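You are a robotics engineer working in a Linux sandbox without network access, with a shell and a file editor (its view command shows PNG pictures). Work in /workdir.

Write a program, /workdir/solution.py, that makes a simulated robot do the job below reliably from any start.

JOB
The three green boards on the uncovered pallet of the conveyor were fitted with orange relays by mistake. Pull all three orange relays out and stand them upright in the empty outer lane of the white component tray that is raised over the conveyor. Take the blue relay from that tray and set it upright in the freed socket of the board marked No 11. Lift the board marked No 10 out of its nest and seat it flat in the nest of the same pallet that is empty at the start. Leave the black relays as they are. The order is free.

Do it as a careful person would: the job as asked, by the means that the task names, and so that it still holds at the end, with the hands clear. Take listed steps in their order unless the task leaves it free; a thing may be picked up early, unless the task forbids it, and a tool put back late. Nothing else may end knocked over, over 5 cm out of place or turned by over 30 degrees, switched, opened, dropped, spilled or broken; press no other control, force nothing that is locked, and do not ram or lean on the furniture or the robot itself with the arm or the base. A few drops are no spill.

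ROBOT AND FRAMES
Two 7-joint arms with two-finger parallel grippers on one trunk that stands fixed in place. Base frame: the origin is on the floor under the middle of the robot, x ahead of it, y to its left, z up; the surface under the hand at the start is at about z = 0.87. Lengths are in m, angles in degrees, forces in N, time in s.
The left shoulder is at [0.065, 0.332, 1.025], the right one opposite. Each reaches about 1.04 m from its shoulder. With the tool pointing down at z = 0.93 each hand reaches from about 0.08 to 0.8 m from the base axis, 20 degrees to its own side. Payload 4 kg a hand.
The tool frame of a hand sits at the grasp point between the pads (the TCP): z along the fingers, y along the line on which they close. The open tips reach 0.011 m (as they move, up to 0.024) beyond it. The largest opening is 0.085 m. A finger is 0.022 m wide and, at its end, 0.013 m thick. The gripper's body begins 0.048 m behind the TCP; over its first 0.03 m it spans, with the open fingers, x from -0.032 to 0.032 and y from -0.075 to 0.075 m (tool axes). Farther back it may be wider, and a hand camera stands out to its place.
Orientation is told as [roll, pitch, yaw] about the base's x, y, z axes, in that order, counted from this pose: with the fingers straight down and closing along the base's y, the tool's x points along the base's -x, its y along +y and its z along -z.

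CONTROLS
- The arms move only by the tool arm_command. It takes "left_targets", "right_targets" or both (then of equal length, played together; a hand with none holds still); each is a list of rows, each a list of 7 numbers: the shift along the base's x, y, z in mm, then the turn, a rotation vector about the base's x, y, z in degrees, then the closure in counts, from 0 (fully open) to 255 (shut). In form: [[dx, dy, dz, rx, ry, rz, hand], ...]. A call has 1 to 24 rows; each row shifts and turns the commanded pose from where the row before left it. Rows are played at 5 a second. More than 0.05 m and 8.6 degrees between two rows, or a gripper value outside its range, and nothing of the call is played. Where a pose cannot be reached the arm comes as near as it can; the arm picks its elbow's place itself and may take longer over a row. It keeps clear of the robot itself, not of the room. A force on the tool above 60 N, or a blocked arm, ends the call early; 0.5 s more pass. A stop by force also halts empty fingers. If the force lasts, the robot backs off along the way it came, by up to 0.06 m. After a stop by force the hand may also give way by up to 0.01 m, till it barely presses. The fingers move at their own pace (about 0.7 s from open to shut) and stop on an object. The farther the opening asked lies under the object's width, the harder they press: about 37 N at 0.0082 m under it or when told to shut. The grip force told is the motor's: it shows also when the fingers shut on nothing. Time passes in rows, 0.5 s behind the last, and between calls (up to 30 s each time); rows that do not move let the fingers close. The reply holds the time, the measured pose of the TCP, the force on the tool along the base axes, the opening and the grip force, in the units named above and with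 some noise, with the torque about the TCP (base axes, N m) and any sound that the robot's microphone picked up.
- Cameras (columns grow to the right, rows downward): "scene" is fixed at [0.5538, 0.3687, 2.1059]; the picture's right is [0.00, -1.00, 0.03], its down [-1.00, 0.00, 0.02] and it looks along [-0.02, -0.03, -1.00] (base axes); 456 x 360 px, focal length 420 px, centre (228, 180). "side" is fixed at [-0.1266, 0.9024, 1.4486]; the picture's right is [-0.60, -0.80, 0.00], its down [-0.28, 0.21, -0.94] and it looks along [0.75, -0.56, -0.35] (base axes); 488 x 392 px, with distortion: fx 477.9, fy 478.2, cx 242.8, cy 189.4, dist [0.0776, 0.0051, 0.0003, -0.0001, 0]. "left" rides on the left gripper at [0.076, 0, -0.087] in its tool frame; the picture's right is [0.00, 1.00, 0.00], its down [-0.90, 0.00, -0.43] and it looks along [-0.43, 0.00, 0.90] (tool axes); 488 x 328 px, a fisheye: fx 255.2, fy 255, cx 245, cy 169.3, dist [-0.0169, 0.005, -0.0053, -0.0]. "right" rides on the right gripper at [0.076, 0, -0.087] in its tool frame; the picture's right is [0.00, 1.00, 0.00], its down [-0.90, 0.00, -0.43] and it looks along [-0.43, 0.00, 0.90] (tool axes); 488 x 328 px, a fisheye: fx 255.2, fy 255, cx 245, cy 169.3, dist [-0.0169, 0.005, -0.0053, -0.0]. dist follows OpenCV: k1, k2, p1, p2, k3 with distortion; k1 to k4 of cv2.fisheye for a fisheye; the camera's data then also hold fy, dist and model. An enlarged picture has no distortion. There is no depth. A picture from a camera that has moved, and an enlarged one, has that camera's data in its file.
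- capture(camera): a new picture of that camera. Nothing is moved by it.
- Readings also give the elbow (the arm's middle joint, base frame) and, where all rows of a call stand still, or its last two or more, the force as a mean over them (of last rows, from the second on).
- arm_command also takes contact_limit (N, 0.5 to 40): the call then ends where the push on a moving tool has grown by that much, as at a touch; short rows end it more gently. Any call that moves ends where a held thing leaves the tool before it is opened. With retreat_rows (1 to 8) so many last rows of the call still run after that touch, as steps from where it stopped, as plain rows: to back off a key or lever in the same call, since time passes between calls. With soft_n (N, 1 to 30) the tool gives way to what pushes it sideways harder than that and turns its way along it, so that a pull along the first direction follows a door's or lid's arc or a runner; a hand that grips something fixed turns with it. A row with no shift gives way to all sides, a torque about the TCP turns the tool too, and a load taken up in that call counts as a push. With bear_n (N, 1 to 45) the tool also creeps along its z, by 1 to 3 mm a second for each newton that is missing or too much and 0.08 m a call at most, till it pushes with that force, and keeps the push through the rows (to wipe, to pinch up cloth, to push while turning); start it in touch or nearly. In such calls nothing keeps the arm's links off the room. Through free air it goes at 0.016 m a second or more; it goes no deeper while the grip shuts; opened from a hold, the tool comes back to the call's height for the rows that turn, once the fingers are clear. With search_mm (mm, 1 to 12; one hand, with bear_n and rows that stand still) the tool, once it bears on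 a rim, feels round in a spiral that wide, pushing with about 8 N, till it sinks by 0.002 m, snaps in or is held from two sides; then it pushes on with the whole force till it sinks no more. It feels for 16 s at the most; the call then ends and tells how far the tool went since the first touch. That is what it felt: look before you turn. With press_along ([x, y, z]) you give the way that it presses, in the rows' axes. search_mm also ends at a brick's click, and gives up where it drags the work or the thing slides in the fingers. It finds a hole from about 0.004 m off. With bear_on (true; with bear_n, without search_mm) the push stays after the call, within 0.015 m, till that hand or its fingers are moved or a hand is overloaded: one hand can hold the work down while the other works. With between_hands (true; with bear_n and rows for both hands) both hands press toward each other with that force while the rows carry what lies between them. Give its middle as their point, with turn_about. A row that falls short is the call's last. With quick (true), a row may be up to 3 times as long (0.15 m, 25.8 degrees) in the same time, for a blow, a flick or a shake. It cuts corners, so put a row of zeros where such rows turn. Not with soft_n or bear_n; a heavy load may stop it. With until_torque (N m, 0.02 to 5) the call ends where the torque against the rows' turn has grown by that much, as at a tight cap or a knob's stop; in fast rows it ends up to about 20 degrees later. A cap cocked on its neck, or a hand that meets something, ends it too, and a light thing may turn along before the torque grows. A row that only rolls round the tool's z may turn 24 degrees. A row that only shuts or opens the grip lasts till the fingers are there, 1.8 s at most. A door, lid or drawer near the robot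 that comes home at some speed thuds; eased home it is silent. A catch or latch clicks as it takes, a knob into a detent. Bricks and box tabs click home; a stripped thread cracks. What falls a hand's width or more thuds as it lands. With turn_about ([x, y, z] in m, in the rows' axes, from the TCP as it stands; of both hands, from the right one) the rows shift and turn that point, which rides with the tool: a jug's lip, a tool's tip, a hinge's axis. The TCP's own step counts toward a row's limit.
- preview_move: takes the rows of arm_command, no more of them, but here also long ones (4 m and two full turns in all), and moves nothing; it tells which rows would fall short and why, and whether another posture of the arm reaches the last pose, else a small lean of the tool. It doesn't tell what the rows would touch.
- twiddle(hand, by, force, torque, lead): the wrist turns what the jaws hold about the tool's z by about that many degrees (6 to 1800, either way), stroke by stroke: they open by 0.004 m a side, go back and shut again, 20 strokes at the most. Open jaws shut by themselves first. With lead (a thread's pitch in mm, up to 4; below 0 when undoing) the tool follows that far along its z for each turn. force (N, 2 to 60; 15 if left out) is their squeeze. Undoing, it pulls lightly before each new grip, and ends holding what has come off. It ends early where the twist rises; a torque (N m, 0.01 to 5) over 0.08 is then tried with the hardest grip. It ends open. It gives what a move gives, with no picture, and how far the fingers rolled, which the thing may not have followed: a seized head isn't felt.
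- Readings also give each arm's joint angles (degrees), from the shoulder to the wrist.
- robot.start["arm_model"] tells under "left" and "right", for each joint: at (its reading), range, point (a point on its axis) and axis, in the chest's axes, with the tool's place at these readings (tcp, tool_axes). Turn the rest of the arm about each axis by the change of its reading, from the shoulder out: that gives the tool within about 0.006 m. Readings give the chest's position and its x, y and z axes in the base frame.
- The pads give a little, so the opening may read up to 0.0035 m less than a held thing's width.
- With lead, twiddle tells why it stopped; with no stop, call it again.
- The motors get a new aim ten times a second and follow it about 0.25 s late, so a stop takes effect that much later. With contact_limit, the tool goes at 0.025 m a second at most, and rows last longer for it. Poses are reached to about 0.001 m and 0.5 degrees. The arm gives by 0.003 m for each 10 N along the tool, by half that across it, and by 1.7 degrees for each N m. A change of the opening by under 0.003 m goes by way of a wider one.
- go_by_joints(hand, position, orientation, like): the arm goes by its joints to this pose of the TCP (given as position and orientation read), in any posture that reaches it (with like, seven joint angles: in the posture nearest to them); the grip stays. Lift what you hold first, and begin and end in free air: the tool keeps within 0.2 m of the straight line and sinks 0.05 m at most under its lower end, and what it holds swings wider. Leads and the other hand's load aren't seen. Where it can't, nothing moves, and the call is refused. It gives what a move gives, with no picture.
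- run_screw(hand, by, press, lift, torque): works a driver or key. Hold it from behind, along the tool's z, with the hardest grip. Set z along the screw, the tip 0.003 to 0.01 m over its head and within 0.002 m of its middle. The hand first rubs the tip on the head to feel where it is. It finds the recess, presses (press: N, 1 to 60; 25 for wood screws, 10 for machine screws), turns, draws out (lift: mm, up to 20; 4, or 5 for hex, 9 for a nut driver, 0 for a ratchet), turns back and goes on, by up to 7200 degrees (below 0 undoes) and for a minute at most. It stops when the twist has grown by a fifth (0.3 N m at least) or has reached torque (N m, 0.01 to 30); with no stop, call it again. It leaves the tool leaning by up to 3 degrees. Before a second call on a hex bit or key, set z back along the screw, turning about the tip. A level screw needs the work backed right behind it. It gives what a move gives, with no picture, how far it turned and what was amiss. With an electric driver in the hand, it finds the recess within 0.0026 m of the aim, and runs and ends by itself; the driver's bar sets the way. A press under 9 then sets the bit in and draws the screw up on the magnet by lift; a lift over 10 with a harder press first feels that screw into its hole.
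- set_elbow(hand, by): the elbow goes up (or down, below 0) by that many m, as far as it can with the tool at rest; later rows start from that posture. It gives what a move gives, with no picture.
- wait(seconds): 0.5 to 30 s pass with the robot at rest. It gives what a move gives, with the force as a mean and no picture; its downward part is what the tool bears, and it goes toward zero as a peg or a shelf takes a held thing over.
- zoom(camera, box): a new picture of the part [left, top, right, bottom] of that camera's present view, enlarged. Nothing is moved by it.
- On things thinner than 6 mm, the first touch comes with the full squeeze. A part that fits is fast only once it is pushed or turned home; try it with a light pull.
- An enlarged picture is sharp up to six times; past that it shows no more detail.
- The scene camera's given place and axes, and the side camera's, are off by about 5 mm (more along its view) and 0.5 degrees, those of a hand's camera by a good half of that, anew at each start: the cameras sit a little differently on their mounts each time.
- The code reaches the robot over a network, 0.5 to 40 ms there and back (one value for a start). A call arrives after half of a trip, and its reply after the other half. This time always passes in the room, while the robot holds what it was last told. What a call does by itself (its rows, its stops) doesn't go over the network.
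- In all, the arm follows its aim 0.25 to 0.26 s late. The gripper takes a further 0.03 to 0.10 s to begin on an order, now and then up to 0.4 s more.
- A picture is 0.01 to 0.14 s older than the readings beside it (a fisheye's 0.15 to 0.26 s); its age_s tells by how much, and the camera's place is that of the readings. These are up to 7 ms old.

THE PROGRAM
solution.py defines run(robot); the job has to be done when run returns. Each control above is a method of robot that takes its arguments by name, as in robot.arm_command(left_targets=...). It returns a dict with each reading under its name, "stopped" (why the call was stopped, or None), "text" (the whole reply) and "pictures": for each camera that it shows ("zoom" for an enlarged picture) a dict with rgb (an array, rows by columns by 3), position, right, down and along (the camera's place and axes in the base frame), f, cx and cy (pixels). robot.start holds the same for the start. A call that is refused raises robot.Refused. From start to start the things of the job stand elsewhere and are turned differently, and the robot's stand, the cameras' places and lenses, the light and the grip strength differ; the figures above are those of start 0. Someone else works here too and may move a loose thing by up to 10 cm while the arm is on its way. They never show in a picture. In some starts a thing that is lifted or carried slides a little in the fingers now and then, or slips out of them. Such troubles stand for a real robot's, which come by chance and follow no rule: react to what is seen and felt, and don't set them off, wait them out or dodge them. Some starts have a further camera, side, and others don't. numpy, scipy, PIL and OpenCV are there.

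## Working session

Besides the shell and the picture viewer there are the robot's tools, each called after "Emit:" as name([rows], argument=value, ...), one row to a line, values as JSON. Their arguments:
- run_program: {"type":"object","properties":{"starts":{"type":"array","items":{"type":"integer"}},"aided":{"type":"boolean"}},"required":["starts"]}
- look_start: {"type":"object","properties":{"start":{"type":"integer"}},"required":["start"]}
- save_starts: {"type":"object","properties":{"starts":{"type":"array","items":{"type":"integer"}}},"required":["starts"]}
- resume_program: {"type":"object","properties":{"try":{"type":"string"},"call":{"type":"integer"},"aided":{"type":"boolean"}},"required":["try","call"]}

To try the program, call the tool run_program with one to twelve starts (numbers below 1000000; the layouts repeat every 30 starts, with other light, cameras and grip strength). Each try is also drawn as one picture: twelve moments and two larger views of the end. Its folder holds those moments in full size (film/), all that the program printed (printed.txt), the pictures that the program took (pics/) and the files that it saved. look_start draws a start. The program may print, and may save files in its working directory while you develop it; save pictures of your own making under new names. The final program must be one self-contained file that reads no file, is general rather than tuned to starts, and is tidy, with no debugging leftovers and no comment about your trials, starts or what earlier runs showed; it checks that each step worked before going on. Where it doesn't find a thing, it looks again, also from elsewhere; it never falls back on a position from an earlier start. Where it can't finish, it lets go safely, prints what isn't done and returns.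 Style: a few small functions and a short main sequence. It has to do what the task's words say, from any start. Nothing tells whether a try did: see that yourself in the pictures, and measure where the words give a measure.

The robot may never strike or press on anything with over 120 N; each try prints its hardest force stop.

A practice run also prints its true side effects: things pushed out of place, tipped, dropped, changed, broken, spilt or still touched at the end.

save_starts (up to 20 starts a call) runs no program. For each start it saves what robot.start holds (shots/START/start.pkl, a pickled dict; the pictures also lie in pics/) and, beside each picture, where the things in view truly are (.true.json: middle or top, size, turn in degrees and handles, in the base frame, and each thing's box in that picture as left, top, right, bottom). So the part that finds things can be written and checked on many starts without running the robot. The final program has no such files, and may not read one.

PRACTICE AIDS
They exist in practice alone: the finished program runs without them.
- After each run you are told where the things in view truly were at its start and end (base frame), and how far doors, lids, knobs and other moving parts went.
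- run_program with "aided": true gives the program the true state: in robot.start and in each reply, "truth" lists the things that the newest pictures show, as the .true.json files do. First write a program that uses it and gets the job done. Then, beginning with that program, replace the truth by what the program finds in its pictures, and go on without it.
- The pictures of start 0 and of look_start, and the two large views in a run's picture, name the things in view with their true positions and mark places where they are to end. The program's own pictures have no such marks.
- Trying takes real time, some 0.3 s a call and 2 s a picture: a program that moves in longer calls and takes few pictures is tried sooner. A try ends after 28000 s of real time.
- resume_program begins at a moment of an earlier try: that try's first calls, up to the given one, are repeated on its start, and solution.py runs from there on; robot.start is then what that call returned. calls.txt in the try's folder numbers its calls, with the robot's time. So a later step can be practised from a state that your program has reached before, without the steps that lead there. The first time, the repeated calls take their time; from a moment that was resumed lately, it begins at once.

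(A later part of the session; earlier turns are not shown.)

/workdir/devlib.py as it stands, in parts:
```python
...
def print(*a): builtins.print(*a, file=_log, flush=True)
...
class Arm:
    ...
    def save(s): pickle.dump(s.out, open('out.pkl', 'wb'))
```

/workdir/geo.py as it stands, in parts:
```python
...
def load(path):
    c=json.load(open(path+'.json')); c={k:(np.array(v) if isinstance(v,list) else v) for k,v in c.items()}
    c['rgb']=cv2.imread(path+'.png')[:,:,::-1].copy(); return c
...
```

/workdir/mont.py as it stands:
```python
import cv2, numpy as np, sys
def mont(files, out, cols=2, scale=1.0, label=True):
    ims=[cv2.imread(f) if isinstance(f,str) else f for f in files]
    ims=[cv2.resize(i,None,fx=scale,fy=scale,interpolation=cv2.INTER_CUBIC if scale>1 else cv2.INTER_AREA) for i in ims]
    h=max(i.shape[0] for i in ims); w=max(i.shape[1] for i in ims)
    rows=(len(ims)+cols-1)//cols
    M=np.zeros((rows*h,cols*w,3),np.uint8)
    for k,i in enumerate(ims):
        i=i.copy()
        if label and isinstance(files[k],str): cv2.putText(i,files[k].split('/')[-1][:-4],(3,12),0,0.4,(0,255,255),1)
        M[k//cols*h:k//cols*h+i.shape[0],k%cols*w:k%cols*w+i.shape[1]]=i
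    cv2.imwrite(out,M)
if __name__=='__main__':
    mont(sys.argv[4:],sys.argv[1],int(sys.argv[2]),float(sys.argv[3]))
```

```bash
cd /workdir; grep "##\|reach" runs/008_start0/log.txt | cut -c1-150 | tr -s ' '; grep -c reach runs/008_start*/log.txt
```

```text
## arrive [-0.1 0.9 -1.4] [-0.2 0.1 -0.2] [-146.1, -31.2, -127.6, 90.1, -41.9, 44.8, 31.8]
## still [-0.3 0.6 -1.1] [-0.3 0. -0.2] [-146.0, -31.1, -127.6, 90.2, -41.9, 44.7, 31.8]
## still [-0.3 0.6 -1.1] [-0.3 0. -0.2] [-146.0, -31.1, -127.6, 90.2, -41.9, 44.7, 31.8]
## still [-0.3 0.6 -1.1] [-0.3 0. -0.2] [-146.0, -31.1, -127.6, 90.2, -41.9, 44.7, 31.8]
## ax0 1 [-0.3 0.6 -1.1] [-0.3 0. -0.2] [-146.0, -31.1, -127.6, 90.2, -41.9, 44.7, 31.8]
## ax0 1 [ 0.5 0.8 -0.1] [-0.2 0. -0.2] [-146.1, -31.2, -127.6, 89.8, -41.9, 45.0, 31.7]
## ax0 1 [ 0.5 0.7 -0.2] [-0.2 0. -0.2] [-146.1, -31.2, -127.6, 89.8, -41.9, 44.9, 31.7]
## ax0 1 [ 0.5 0.7 -0.1] [-0.3 0. -0.2] [-146.1, -31.2, -127.6, 89.8, -41.9, 44.9, 31.7]
## ax0 -1 [ 0.5 0.7 -0.1] [-0.3 0. -0.2] [-146.1, -31.2, -127.6, 89.8, -41.9, 44.9, 31.7]
## ax0 -1 [ 0.5 0.7 -0.1] [-0.3 0. -0.2] [-146.1, -31.2, -127.6, 89.8, -41.9, 44.9, 31.7]
## ax0 -1 [-0.4 0.1 -0.2] [-0.2 0. -0.2] [-145.9, -31.1, -127.5, 90.0, -41.9, 44.8, 31.7]
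## ax0 -1 [-0.4 0.2 -0.2] [-0.3 0. -0.2] [-145.9, -31.1, -127.5, 90.0, -41.9, 44.9, 31.7]
## ax0 -1 [-1.5 -0.1 -0.9] [-0.3 0. -0.2] [-145.8, -31.0, -127.5, 90.4, -41.9, 44.6, 31.8]
## ax0 -1 [-2.4 0.1 -1. ] [-0.3 0. -0.2] [-145.7, -30.9, -127.4, 90.5, -41.9, 44.5, 31.8]
## ax0 1 [-1.4 0.5 -0.9] [-0.2 0. -0.2] [-145.8, -31.1, -127.4, 90.3, -41.9, 44.7, 31.8]
## ax0 1 [-1.4 0.3 -0.8] [-0.3 0. -0.2] [-145.8, -31.0, -127.5, 90.3, -41.9, 44.7, 31.8]
## ax1 1 [-1.3 0. 0.3] [-0.3 0. -0.2] [-145.8, -31.0, -127.4, 90.2, -41.8, 44.8, 31.7]
## ax1 1 [-0.5 1.3 0.2] [-0.3 0. -0.2] [-146.0, -31.1, -127.4, 90.0, -41.9, 45.0, 31.8]
## ax1 1 [-0.4 1. 0.2] [-0.3 0. -0.2] [-146.0, -31.1, -127.4, 90.0, -41.9, 45.0, 31.8]
## ax1 1 [-0.3 2.4 0.1] [-0.3 0. -0.2] [-146.2, -31.1, -127.4, 90.0, -42.0, 45.0, 32.0]
## ax1 -1 [-0.5 1. -0.7] [-0.3 0. -0.2] [-146.0, -31.2, -127.5, 90.1, -42.1, 44.8, 31.9]
## ax1 -1 [-0.5 1.2 -0.8] [-0.3 0. -0.2] [-146.0, -31.2, -127.5, 90.1, -42.0, 44.8, 31.9]
## ax1 -1 [-0.5 0.1 -0.9] [-0.3 0. -0.2] [-145.9, -31.2, -127.4, 90.1, -42.0, 44.8, 31.8]
## ax1 -1 [-0.5 0. 0.1] [-0.2 0. -0.2] [-145.8, -31.2, -127.3, 90.0, -41.9, 45.0, 31.7]
## ax1 -1 [-0.4 -1. -0.8] [-0.3 0. -0.2] [-145.7, -31.2, -127.3, 90.1, -42.0, 44.8, 31.7]
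## ax1 -1 [-0.3 -0.8 -0.6] [-0.3 0. -0.2] [-145.7, -31.2, -127.3, 90.0, -42.0, 44.9, 31.7]
## ax1 1 [-1.3 -1. -0.6] [-0.3 0. -0.2] [-145.6, -31.1, -127.3, 90.3, -42.0, 44.8, 31.7]
## ax1 1 [-1.1 0.4 -0.6] [-0.3 0. -0.2] [-145.8, -31.1, -127.3, 90.2, -42.0, 44.8, 31.8]
## ax2 1 [-1.1 0.2 -0.5] [-0.3 0. -0.2] [-145.7, -31.1, -127.3, 90.2, -42.0, 44.8, 31.8]
## ax2 1 [-0.8 0.3 -0. ] [-0.2 0. -0.2] [-145.8, -31.2, -127.2, 90.0, -42.0, 45.0, 31.7]
## ax2 1 [-0.7 -0.3 1. ] [-0.3 0. -0.2] [-145.7, -31.1, -127.1, 90.0, -41.9, 45.1, 31.6]
## ax2 1 [-0.9 0.8 1.2] [-0.3 0. -0.2] [-145.8, -31.1, -127.1, 90.0, -41.9, 45.1, 31.8]
## ax2 -1 [-0.8 0.6 1.2] [-0.3 0. -0.2] [-145.8, -31.1, -127.1, 90.0, -41.9, 45.1, 31.8]
## ax2 -1 [0.2 1. 0.2] [-0.2 0. -0.2] [-145.9, -31.3, -127.2, 89.9, -42.1, 45.1, 31.8]
## ax2 -1 [-0.7 0. 0.4] [-0.3 0. -0.2] [-145.7, -31.1, -127.2, 90.1, -42.1, 45.0, 31.8]
## ax2 -1 [-0.6 -0.1 -1.1] [-0.2 0. -0.2] [-145.7, -31.2, -127.2, 90.2, -42.2, 44.8, 31.9]
## ax2 -1 [-0.7 -0.1 -1. ] [-0.3 0. -0.2] [-145.7, -31.2, -127.2, 90.2, -42.1, 44.8, 31.9]
## ax2 -1 [-0.9 -0.1 -1.6] [-0.3 0. -0.2] [-145.8, -31.2, -127.3, 90.3, -42.3, 44.7, 32.0]
## ax2 1 [-0.8 -0.3 -0.9] [-0.2 0. -0.2] [-145.7, -31.2, -127.2, 90.2, -42.2, 44.9, 31.9]
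## ax2 1 [-0.8 -0.2 -0.8] [-0.3 0. -0.2] [-145.7, -31.2, -127.2, 90.2, -42.2, 44.9, 31.9]
## corr [-0.8 -0.3 0.2] [-0.3 0. -0.2] [-145.6, -31.2, -127.1, 90.1, -42.1, 45.0, 31.8]
## corr [ 0.2 1.1 -0. ] [-0.3 0. -0.2] [-145.9, -31.3, -127.1, 89.9, -42.2, 45.2, 31.9]
## corr [-0.7 -0.5 0.2] [-0.2 0. -0.2] [-145.6, -31.2, -127.0, 90.1, -42.1, 45.0, 31.8]
## corr [0.2 0.4 0.3] [-0.3 0. -0.2] [-145.8, -31.3, -127.1, 89.9, -42.2, 45.2, 31.9]
## corr [ 0.4 -0.7 -0.9] [-0.3 0. -0.2] [-145.7, -31.4, -127.1, 90.0, -42.3, 45.0, 31.9]
## up10 [ 0.1 -0.5 10. ] [-0.3 -0.1 -0.3] [-145.2, -30.9, -126.1, 88.8, -41.5, 46.5, 31.0]
## down10 [ 0.6 -0.3 0.1] [-0.3 0. -0.2] [-145.5, -31.5, -126.7, 89.8, -42.5, 45.3, 31.9]
## down10 [ 0.8 -0.4 -9.6] [-0.3 0. -0.2] [-145.9, -32.0, -127.3, 90.8, -43.6, 44.0, 33.1]
runs/008_start0/log.txt:0
runs/008_start10/log.txt:0
runs/008_start9/log.txt:0
```

```bash
cd /workdir; python3 -c "
import pickle
for d in ['008_start0','007_start2']:
  o=pickle.load(open(f'runs/{d}/out.pkl','rb'))
  for l,r in (o[::2] if d[2]=='8' else o[::2]): print(l['left_position'],l['left_orientation'],l['left_joint angles'],l['left_elbow'])
  print()
"; P=runs/008_start9/pics; Z=$(ls $P/*zoom.png); python3 mont.py v/a.png 5 0.8 $Z
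```

```text
[0.5667, 0.1535, 1.1516] [0.1, 25.1, -179.7] [9.2, 15.2, -22.0, 75.9, 19.0, 68.5, -33.2] [0.1663, 0.321, 1.4305]
[0.4941, 0.0637, 1.0616] [0.1, 25.1, -179.7] [21.6, 16.0, -25.6, 92.0, 29.0, 58.3, -57.7] [0.1706, 0.2945, 1.4269]
[0.6428, 0.2455, 1.0612] [0.0, 25.0, 179.7] [-4.4, 23.3, -22.3, 81.6, 18.1, 53.3, -21.9] [0.2221, 0.3469, 1.4129]
[0.4912, 0.2492, 1.0622] [0.0, 24.7, -179.9] [-8.1, 2.9, -23.9, 106.2, 10.4, 47.6, -21.1] [0.078, 0.3379, 1.4443]
[0.5171, 0.2413, 1.0645] [0.1, 15.3, -120.1] [9.2, 19.9, -16.7, 81.6, 21.3, 78.4, -88.9] [0.2007, 0.3122, 1.4198]
[0.5497, 0.2486, 1.0612] [0.2, 0.0, -179.8] [-7.3, 28.7, -28.9, 69.2, 13.3, 85.2, -19.9] [0.2574, 0.3627, 1.395]
[0.5187, 0.2542, 1.0649] [-0.4, 14.8, 119.7] [-33.1, 22.0, -49.5, 85.8, 6.4, 69.2, 45.7] [0.1835, 0.4218, 1.4168]
[0.4508, 0.2474, 1.0433] [0.1, 45.1, -179.7] [-50.8, -19.8, -55.1, 132.6, -36.1, 16.2, 21.4] [-0.0407, 0.2218, 1.4207]
[0.6414, 0.0612, 1.0603] [0.5, 25.1, -180.0] [-120.3, -43.3, -111.0, 67.1, -40.3, 68.1, -0.1] [0.1946, 0.0709, 1.3288]
[0.576, 0.4312, 1.1006] [-0.4, 24.7, 179.9] [-151.0, -22.8, -111.8, 86.3, -37.7, 66.3, 43.6] [0.2002, 0.2375, 1.4099]
[0.5122, 0.4275, 1.1155] [0.3, 40.1, -179.8] [-120.8, 9.7, -107.1, 109.7, -2.6, 34.5, 18.2] [0.0161, 0.3785, 1.4398]
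[0.565, 0.6369, 1.192] [0.1, 31.7, 179.9] [-75.6, 34.6, -72.4, 61.2, 25.1, 73.7, 16.4] [0.1085, 0.5586, 1.3762]
[0.5086, 0.7467, 1.1591] [-0.2, 32.2, 179.8] [-85.1, 41.7, -73.3, 57.8, 25.7, 75.2, 28.9] [0.0746, 0.6028, 1.3443]
[0.5056, 0.5341, 1.1914] [0.1, 32.1, -179.7] [-95.8, 21.2, -86.1, 82.3, 14.1, 64.4, 13.2] [0.0337, 0.4725, 1.4209]

[0.6153, 0.3004, 1.0234] [-0.1, 30.0, -180.0] [-5.2, 17.0, -12.1, 99.2, 11.2, 34.6, -13.0] [0.1809, 0.3477, 1.4263]
[0.6167, 0.349, 1.1809] [0.1, 29.9, -180.0] [-12.5, 12.8, -12.8, 75.1, 2.6, 62.5, 0.2] [0.1473, 0.3524, 1.4348]
[0.594, 0.6018, 1.1519] [0.1, 29.6, -180.0] [-41.9, 21.9, -9.9, 67.5, -13.4, 66.3, 36.2] [0.1715, 0.4371, 1.416]
[0.4666, 0.2994, 0.999] [0.0, 30.1, 179.9] [-20.2, 0.0, -26.4, 124.7, 7.2, 25.6, -11.9] [0.0535, 0.3335, 1.4472]
[0.5344, 0.6022, 1.1146] [-0.2, 29.5, -179.7] [-42.2, 15.2, -2.7, 83.5, -20.3, 59.3, 46.5] [0.139, 0.4061, 1.4308]
[0.4669, 0.1138, 1.0263] [0.1, 29.9, -179.6] [10.8, 9.9, -34.2, 109.5, 37.3, 45.6, -66.6] [0.1288, 0.3228, 1.4388]
[0.4692, 0.3516, 1.1791] [0.3, 30.3, -179.9] [-11.9, -8.1, -5.2, 97.1, -4.8, 60.9, 7.7] [0.0003, 0.3229, 1.4393]
[0.4725, 0.6011, 1.1475] [-0.3, 30.1, 179.8] [-29.1, 8.0, 20.7, 87.2, -27.3, 66.7, 56.0] [0.1117, 0.3657, 1.4412]
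[0.4944, 0.7126, 1.1294] [-0.2, 30.2, 180.0] [-40.3, 22.6, 21.9, 71.6, -35.5, 73.4, 65.8] [0.182, 0.4419, 1.4112]
[0.6178, 0.3008, 0.9834] [-0.2, 29.8, 179.7] [7.1, 19.4, 4.2, 103.3, 1.0, 27.6, -4.1] [0.2023, 0.3172, 1.4234]
[0.4266, 0.047, 1.0507] [-0.3, 0.2, -179.5] [35.8, 21.6, -2.8, 78.8, 1.4, 79.7, -39.2] [0.1863, 0.2442, 1.415]
[0.5783, 0.0496, 0.9737] [-0.2, -0.2, -180.0] [27.8, 42.0, -1.2, 58.0, 0.9, 80.3, -28.8] [0.3116, 0.2014, 1.34]
```

View /workdir/v/a.png

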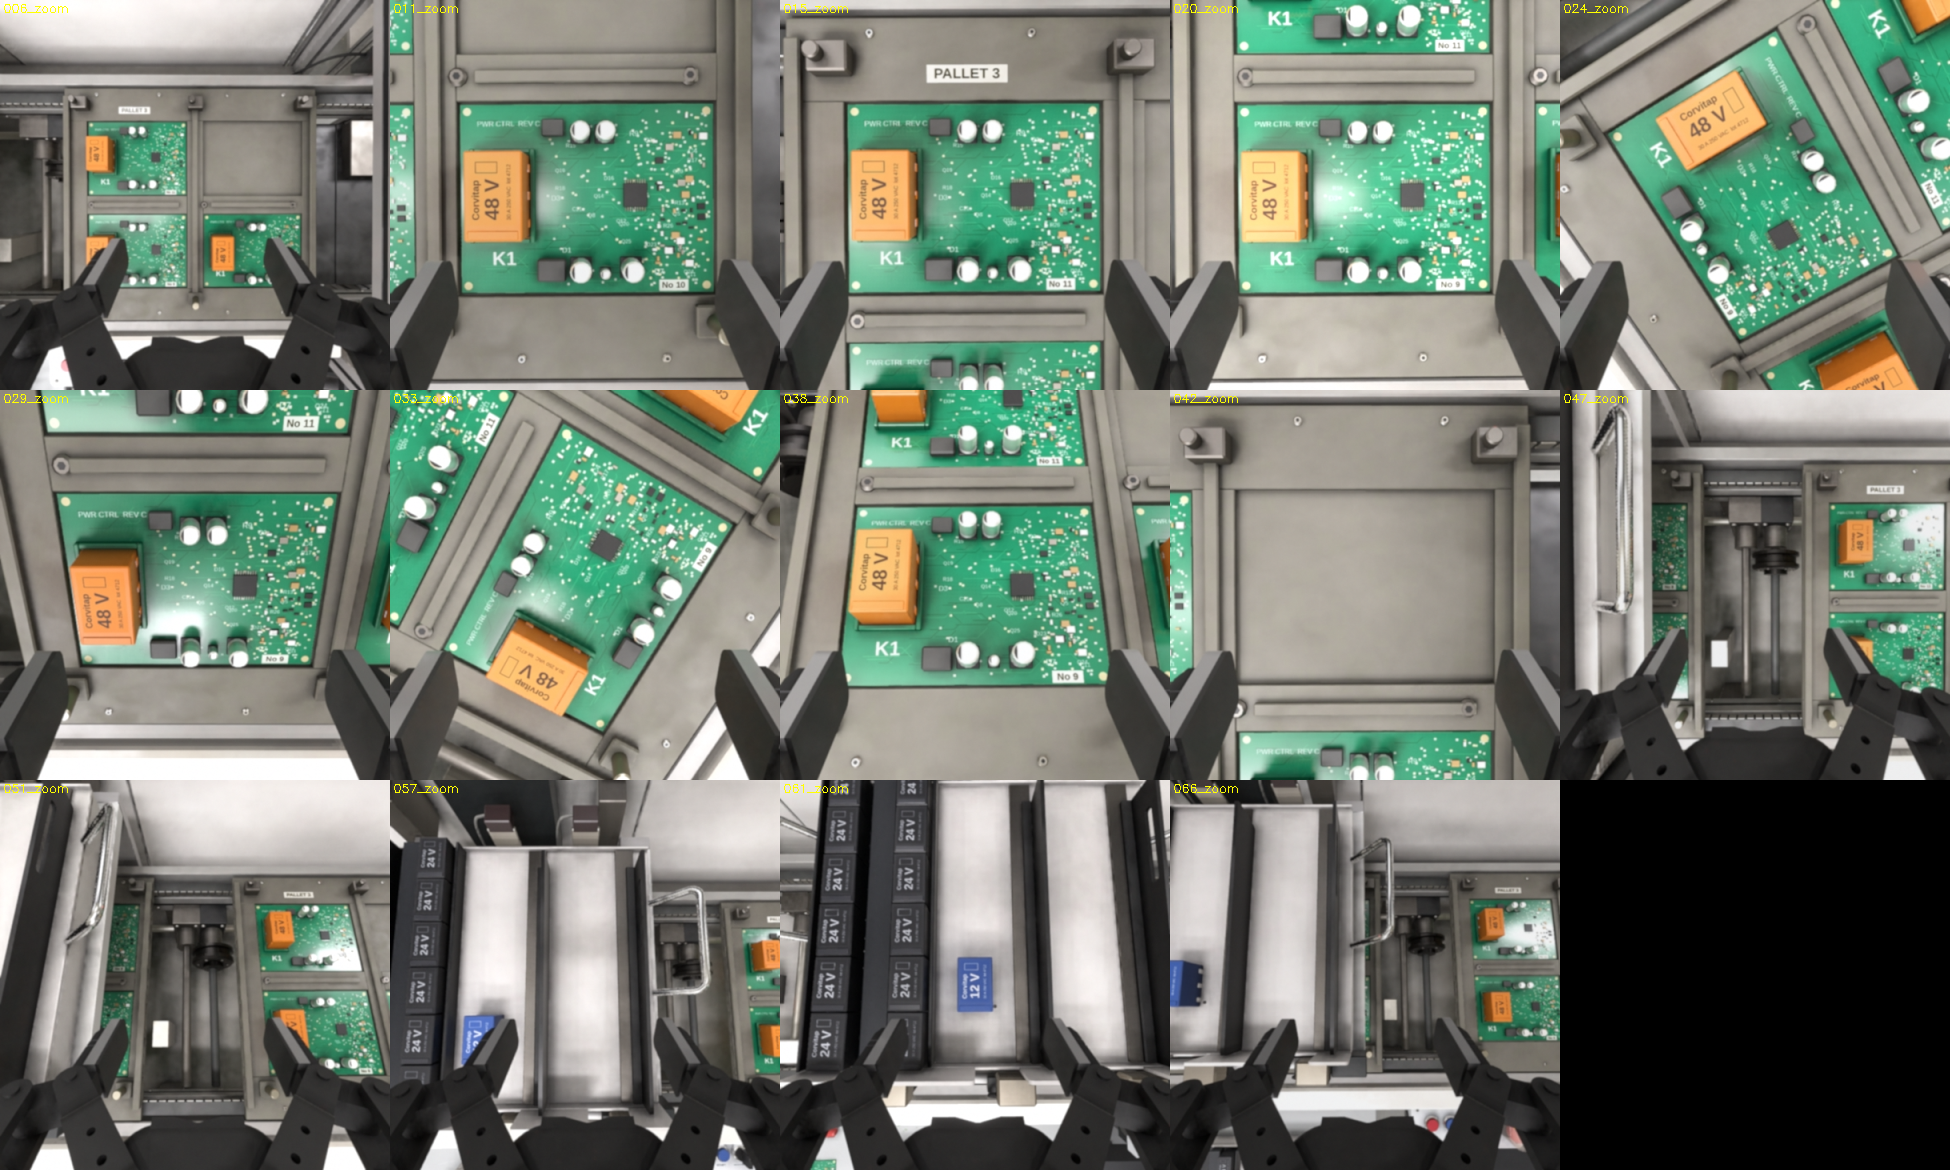

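```bash
cd /workdir; cat > core.py <<'EOF'
import cv2
import numpy as np
from scipy.optimize import least_squares
from scipy.spatial.transform import Rotation

MARKS = np.array([[x, y, 0] for x in (-0.054, 0.054) for y in (-0.074, 0.074)])

def pose(x=0.0, y=0.0, z=0.0, yaw=0.0, lean=0.0, roll=0.0):
    T = np.eye(4)
    T[:3, :3] = Rotation.from_euler("xyz", [roll, -lean, yaw], degrees=True).as_matrix()
    T[:3, 3] = x, y, z
    return T

def twist(v):
    T = np.eye(4)
    T[:3, :3] = Rotation.from_rotvec(v[3:], degrees=True).as_matrix()
    T[:3, 3] = np.asarray(v[:3]) / 1000
    return T

def apply(T, points):
    return np.asarray(points) @ T[:3, :3].T + T[:3, 3]

class View:
    def __init__(self, picture, mount=np.eye(4)):
        self.lens = picture
        self.told = np.eye(4)
        self.told[:3] = np.column_stack([picture[k] for k in ("right", "down", "along", "position")])
        self.mount = mount
        self.rgb = np.asarray(picture["rgb"], np.float32)

    def project(self, points, mount=None):
        camera = self.told @ (self.mount if mount is None else mount)
        x, y, z = np.moveaxis((points - camera[:3, 3]) @ camera[:3, :3], -1, 0)
        scale = 1 / np.maximum(z, 1e-3)
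        if self.lens.get("model") == "fisheye":
            r = np.hypot(x, y) + 1e-9
            t = np.arctan2(r, z)
            scale = t * np.polyval([*self.lens["dist"][::-1], 1], t * t) / r
        f = self.lens["f"]
        return np.stack([f * x * scale + self.lens["cx"], self.lens.get("fy", f) * y * scale + self.lens["cy"]], -1)

    def plan(self, T, half_x, half_y, step):
        xs, ys = (np.arange(-round(h / step), round(h / step) + 1) * step for h in (half_x, half_y))
        grid = np.stack(np.meshgrid(xs, ys, [0.0], indexing="ij"), -1)[:, :, 0]
        uv = (self.project(apply(T, grid)) - 0.5).astype(np.float32)
        return cv2.remap(self.rgb, uv, None, cv2.INTER_LINEAR), grid

def peak(score):
    i, j = np.unravel_index(np.argmax(score), score.shape)
    at = np.array([i, j], float)
    for axis, line in enumerate((score[max(i - 1, 0):i + 2, j], score[i, max(j - 1, 0):j + 2])):
        if len(line) == 3:
            at[axis] += 0.5 * (line[2] - line[0]) / (2 * line[1] - line[0] - line[2] + 1e-9)
    return float(score[i, j]), at - (np.array(score.shape) - 1) / 2

def find_marks(view, board, reach):
    step = 0.00025
    r = np.hypot(*np.mgrid[-16:17, -16:17]) * step
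    disc = np.clip((0.0025 - r) / 0.001 + 0.5, 0, 1).astype(np.float32)
    found = []
    for mark in MARKS:
        patch, _ = view.plan(board @ pose(*mark), reach + 0.004, reach + 0.004, step)
        score, at = peak(cv2.matchTemplate(patch[..., 0].copy(), disc, cv2.TM_CCOEFF_NORMED))
        if score > 0.7:
            found.append((mark, view.project(apply(board, mark + [*at * step, 0])), score))
    return found
EOF
cat > t_cal.py <<'EOF'
from core import *
import geo, glob, sys
for s,(bx,by) in ((0,(0.5224,0.248)),(9,(0.5224,0.248)),(10,(0.5224,0.298))):
  for kind in ('zoom','left'):
    files=sorted(glob.glob(f'runs/008_start{s}/pics/*_{kind}.png'))
    files=[f for f in files if '000_' not in f][1:8]
    views=[View(geo.load(f[:-4])) for f in files]
    B=[pose(bx,by,0.9328),pose(bx,by-0.187,0.9328),pose(bx+0.15,by,0.9328)]
    idx=[1,2,0,0,0,0,0]
    obs=[(v,i,m,uv) for v,i in zip(views,idx) for m,uv,sc in find_marks(v,B[i],0.009)]
    for mode in (0,1):
      def unpack(x): return twist(x[:6]),[B[i]@twist([*x[6+3*i:8+3*i],x[15],0,0,x[8+3*i]]) for i in range(3)]
      def res(x):
        M,Bs=unpack(x)
        sc=np.array([1+x[16]/54,1+x[17]/74,1]) if mode else 1
        return np.concatenate([v.project(apply(Bs[i],m*sc),M)-uv for v,i,m,uv in obs])
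      r=least_squares(res,np.zeros(18),loss='soft_l1',f_scale=0.5)
      print(s,kind,len(obs),'rms',np.round(np.sqrt(np.mean(r.fun**2)),3),np.round(r.x,2).tolist())
      if kind=='zoom' and mode==0: np.save(f'mount{s}.npy',unpack(r.x)[0])
EOF
python3 t_cal.py
```

```text
0 zoom 28 rms 0.316 [-2.88, -1.16, 5.0, -0.02, -0.16, 0.08, 0.31, -1.42, 0.06, 0.29, -1.25, 0.08, 0.29, -1.62, 0.08, 1.22, 0.0, 0.0]
0 zoom 28 rms 0.312 [-2.78, -1.13, 9.76, -0.02, -0.16, 0.09, 0.31, -1.42, 0.05, 0.33, -1.21, 0.07, 0.3, -1.7, 0.07, 1.21, -1.14, -1.47]
0 left 28 rms 0.161 [-2.85, -0.84, 4.66, 0.01, -0.12, -0.08, 0.26, -1.44, 0.22, 0.21, -1.26, 0.21, 0.21, -1.56, 0.23, 1.34, 0.0, 0.0]
0 left 28 rms 0.156 [-2.71, -0.78, 12.32, 0.02, -0.12, -0.07, 0.26, -1.45, 0.2, 0.29, -1.2, 0.2, 0.23, -1.67, 0.21, 1.33, -1.81, -2.38]
9 zoom 27 rms 0.242 [-1.56, -1.55, -5.22, -0.04, 0.34, -0.18, 0.26, 0.99, 0.44, 0.44, 1.12, 0.44, 0.57, 0.91, 0.44, 1.23, 0.0, 0.0]
9 zoom 27 rms 0.196 [-1.94, -1.86, -37.77, -0.04, 0.36, -0.45, 0.34, 1.1, 0.71, 0.47, 1.05, 0.72, 0.64, 1.07, 0.72, 1.06, 7.17, 9.97]
9 left 28 rms 0.249 [-1.57, -1.16, -5.64, 0.01, 0.39, -0.41, 0.27, 0.9, 0.67, 0.41, 1.11, 0.68, 0.6, 0.9, 0.65, 1.5, 0.0, 0.0]
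9 left 28 rms 0.236 [-2.26, -1.58, -59.98, 0.0, 0.42, -0.81, 0.39, 1.06, 1.07, 0.46, 1.01, 1.08, 0.74, 1.18, 1.06, 1.28, 11.98, 16.59]
10 zoom 28 rms 0.269 [-1.24, 1.14, 2.63, -0.1, 0.07, -0.76, -1.52, -0.6, 1.08, -1.41, -0.63, 1.07, -1.65, -0.24, 1.07, 1.39, 0.0, 0.0]
10 zoom 28 rms 0.247 [-1.14, 1.03, -14.11, -0.11, 0.05, -0.54, -1.46, -0.71, 0.86, -1.45, -0.69, 0.85, -1.39, -0.24, 0.85, 1.3, 3.79, 5.29]
10 left 28 rms 0.138 [-1.05, 1.45, 2.36, -0.05, 0.08, -1.1, -1.51, -0.64, 1.41, -1.39, -0.65, 1.42, -1.65, -0.22, 1.38, 1.51, 0.0, 0.0]
10 left 28 rms 0.13 [-1.06, 1.42, 1.45, -0.06, 0.08, -1.1, -1.5, -0.65, 1.4, -1.38, -0.65, 1.42, -1.62, -0.22, 1.37, 1.47, 0.16, 0.33]
```

```bash
cd /workdir && ls -la && ls runs | head -80 && cat core.py && cat t_cal.py && cat devlib.py
```

```text
total 72
drwxr-xr-x  7 agent agent 4096 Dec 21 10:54 .
drwxr-xr-x 22 root  root  4096 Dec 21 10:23 ..
-rw-r--r--  1 agent agent 2807 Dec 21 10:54 core.py
-rw-r--r--  1 agent agent 2219 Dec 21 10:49 devlib.py
-rw-r--r--  1 agent agent 2198 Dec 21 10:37 geo.py
-rw-r--r--  1 agent agent 1762 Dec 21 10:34 kin.py
-rw-r--r--  1 agent agent  773 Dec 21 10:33 mont.py
-rw-r--r--  1 agent agent  256 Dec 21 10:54 mount0.npy
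-rw-r--r--  1 agent agent  256 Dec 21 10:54 mount10.npy
-rw-r--r--  1 agent agent  256 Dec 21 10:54 mount9.npy
drwxr-xr-x  2 agent agent 4096 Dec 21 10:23 pics
drwxr-xr-x 22 agent agent 4096 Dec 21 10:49 runs
drwxr-xr-x 32 agent agent 4096 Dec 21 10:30 shots
-rw-r--r--  1 agent agent 4403 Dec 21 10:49 solution.py
drwxr-xr-x  3 agent agent 4096 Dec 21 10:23 start0
-rw-r--r--  1 agent agent 1072 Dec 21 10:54 t_cal.py
drwxr-xr-x  2 agent agent 4096 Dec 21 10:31 v
003_start0
004_start0
005_start0
006_start1
006_start2
006_start3
006_start4
006_start5
006_start6
007_start1
007_start2
007_start3
007_start4
007_start5
007_start6
007_start7
007_start8
008_start0
008_start10
008_start9
import cv2
import numpy as np
from scipy.optimize import least_squares
from scipy.spatial.transform import Rotation

MARKS = np.array([[x, y, 0] for x in (-0.054, 0.054) for y in (-0.074, 0.074)])

def pose(x=0.0, y=0.0, z=0.0, yaw=0.0, lean=0.0, roll=0.0):
    T = np.eye(4)
    T[:3, :3] = Rotation.from_euler("xyz", [roll, -lean, yaw], degrees=True).as_matrix()
    T[:3, 3] = x, y, z
    return T

def twist(v):
    T = np.eye(4)
    T[:3, :3] = Rotation.from_rotvec(v[3:], degrees=True).as_matrix()
    T[:3, 3] = np.asarray(v[:3]) / 1000
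    return T

def apply(T, points):
    return np.asarray(points) @ T[:3, :3].T + T[:3, 3]

class View:
    def __init__(self, picture, mount=np.eye(4)):
        self.lens = picture
        self.told = np.eye(4)
        self.told[:3] = np.column_stack([picture[k] for k in ("right", "down", "along", "position")])
        self.mount = mount
        self.rgb = np.asarray(picture["rgb"], np.float32)

    def project(self, points, mount=None):
        camera = self.told @ (self.mount if mount is None else mount)
        x, y, z = np.moveaxis((points - camera[:3, 3]) @ camera[:3, :3], -1, 0)
        scale = 1 / np.maximum(z, 1e-3)
        if self.lens.get("model") == "fisheye":
            r = np.hypot(x, y) + 1e-9
            t = np.arctan2(r, z)
            scale = t * np.polyval([*self.lens["dist"][::-1], 1], t * t) / r
        f = self.lens["f"]
        return np.stack([f * x * scale + self.lens["cx"], self.lens.get("fy", f) * y * scale + self.lens["cy"]], -1)

    def plan(self, T, half_x, half_y, step):
        xs, ys = (np.arange(-round(h / step), round(h / step) + 1) * step for h in (half_x, half_y))
        grid = np.stack(np.meshgrid(xs, ys, [0.0], indexing="ij"), -1)[:, :, 0]
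        uv = (self.project(apply(T, grid)) - 0.5).astype(np.float32)
        return cv2.remap(self.rgb, uv, None, cv2.INTER_LINEAR), grid

def peak(score):
    i, j = np.unravel_index(np.argmax(score), score.shape)
    at = np.array([i, j], float)
    for axis, line in enumerate((score[max(i - 1, 0):i + 2, j], score[i, max(j - 1, 0):j + 2])):
        if len(line) == 3:
            at[axis] += 0.5 * (line[2] - line[0]) / (2 * line[1] - line[0] - line[2] + 1e-9)
    return float(score[i, j]), at - (np.array(score.shape) - 1) / 2

def find_marks(view, board, reach):
    step = 0.00025
    r = np.hypot(*np.mgrid[-16:17, -16:17]) * step
    disc = np.clip((0.0025 - r) / 0.001 + 0.5, 0, 1).astype(np.float32)
    found = []
    for mark in MARKS:
        patch, _ = view.plan(board @ pose(*mark), reach + 0.004, reach + 0.004, step)
        score, at = peak(cv2.matchTemplate(patch[..., 0].copy(), disc, cv2.TM_CCOEFF_NORMED))
        if score > 0.7:
            found.append((mark, view.project(apply(board, mark + [*at * step, 0])), score))
    return found
from core import *
import geo, glob, sys
for s,(bx,by) in ((0,(0.5224,0.248)),(9,(0.5224,0.248)),(10,(0.5224,0.298))):
  for kind in ('zoom','left'):
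    files=sorted(glob.glob(f'runs/008_start{s}/pics/*_{kind}.png'))
    files=[f for f in files if '000_' not in f][1:8]
    views=[View(geo.load(f[:-4])) for f in files]
    B=[pose(bx,by,0.9328),pose(bx,by-0.187,0.9328),pose(bx+0.15,by,0.9328)]
    idx=[1,2,0,0,0,0,0]
    obs=[(v,i,m,uv) for v,i in zip(views,idx) for m,uv,sc in find_marks(v,B[i],0.009)]
    for mode in (0,1):
      def unpack(x): return twist(x[:6]),[B[i]@twist([*x[6+3*i:8+3*i],x[15],0,0,x[8+3*i]]) for i in range(3)]
      def res(x):
        M,Bs=unpack(x)
        sc=np.array([1+x[16]/54,1+x[17]/74,1]) if mode else 1
        return np.concatenate([v.project(apply(Bs[i],m*sc),M)-uv for v,i,m,uv in obs])
      r=least_squares(res,np.zeros(18),loss='soft_l1',f_scale=0.5)
      print(s,kind,len(obs),'rms',np.round(np.sqrt(np.mean(r.fun**2)),3),np.round(r.x,2).tolist())
      if kind=='zoom' and mode==0: np.save(f'mount{s}.npy',unpack(r.x)[0])
_log = open('log.txt', 'w')
import builtins
def print(*a): builtins.print(*a, file=_log, flush=True)
import numpy as np, pickle
from scipy.spatial.transform import Rotation as Rot
def ori(yaw=0, lean=30):
    return Rot.from_euler('xyz', [0, lean, 180 + yaw], degrees=True)
class Arm:
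    def __init__(s, robot):
        s.r = robot; s.last = robot.start; s.g = 0; s.out = []
    @property
    def p(s): return np.array(s.last['left_position'])
    @property
    def R(s): return Rot.from_euler('xyz', s.last['left_orientation'], degrees=True)
    def say(s, tag=''):
        l = s.last
        extra = [x for x in l['text'].split('\n') if not x.startswith(('left_', 'right_', 'chest', 'time', 'left joints allow'))]
        print(tag, l['time'], l['left_position'], l['left_orientation'], 'F', l['left_ft_force'], 'M', l['left_moment'], 'w', l['left_gripper_width'], l['left_grasp_force'], l['stopped'], extra)
    def rows(s, rows, tag='', **kw):
        s.last = s.r.arm_command(left_targets=[list(map(float, r)) for r in rows], **kw); s.say(tag); return s.last
    def move(s, p=None, R=None, g=None, step=0.04, tag='', **kw):
        p = s.p if p is None else np.array(p, float); R = s.R if R is None else R
        if g is not None: s.g = g
        d = p - s.p; rv = (R * s.R.inv()).as_rotvec(degrees=True)
        n = max(1, int(np.ceil(max(np.linalg.norm(d) / step, np.linalg.norm(rv) / 8))))
        rows = [[*(d / n * 1000), *(rv / n), s.g]] * n
        for i in range(0, n, 24):
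            s.rows(rows[i:i+24], tag, **kw)
        return s.last
    def shift(s, d, n=1, tag='', **kw):
        return s.rows([[*(np.array(d) / n * 1000), 0, 0, 0, s.g]] * n, tag, **kw)
    def grip(s, g):
        s.g = g; return s.rows([[0,0,0,0,0,0,g]], 'grip')
    def cap(s, c='left'):
        r = s.r.capture(camera=c); s.out.append((dict(s.last), r)); return r
    def zoom(s, c, b):
        r = s.r.zoom(camera=c, box=b); s.out.append((dict(s.last), r)); return r
    def truth(s):
        r = s.cap('scene')
        for t in r.get('truth', []):
            if t['name'] in ('relay', 'circuit board'): print('    ', t['name'], t['centre'], t['yaw'], t['tilt'])
    def save(s): pickle.dump(s.out, open('out.pkl', 'wb'))
```

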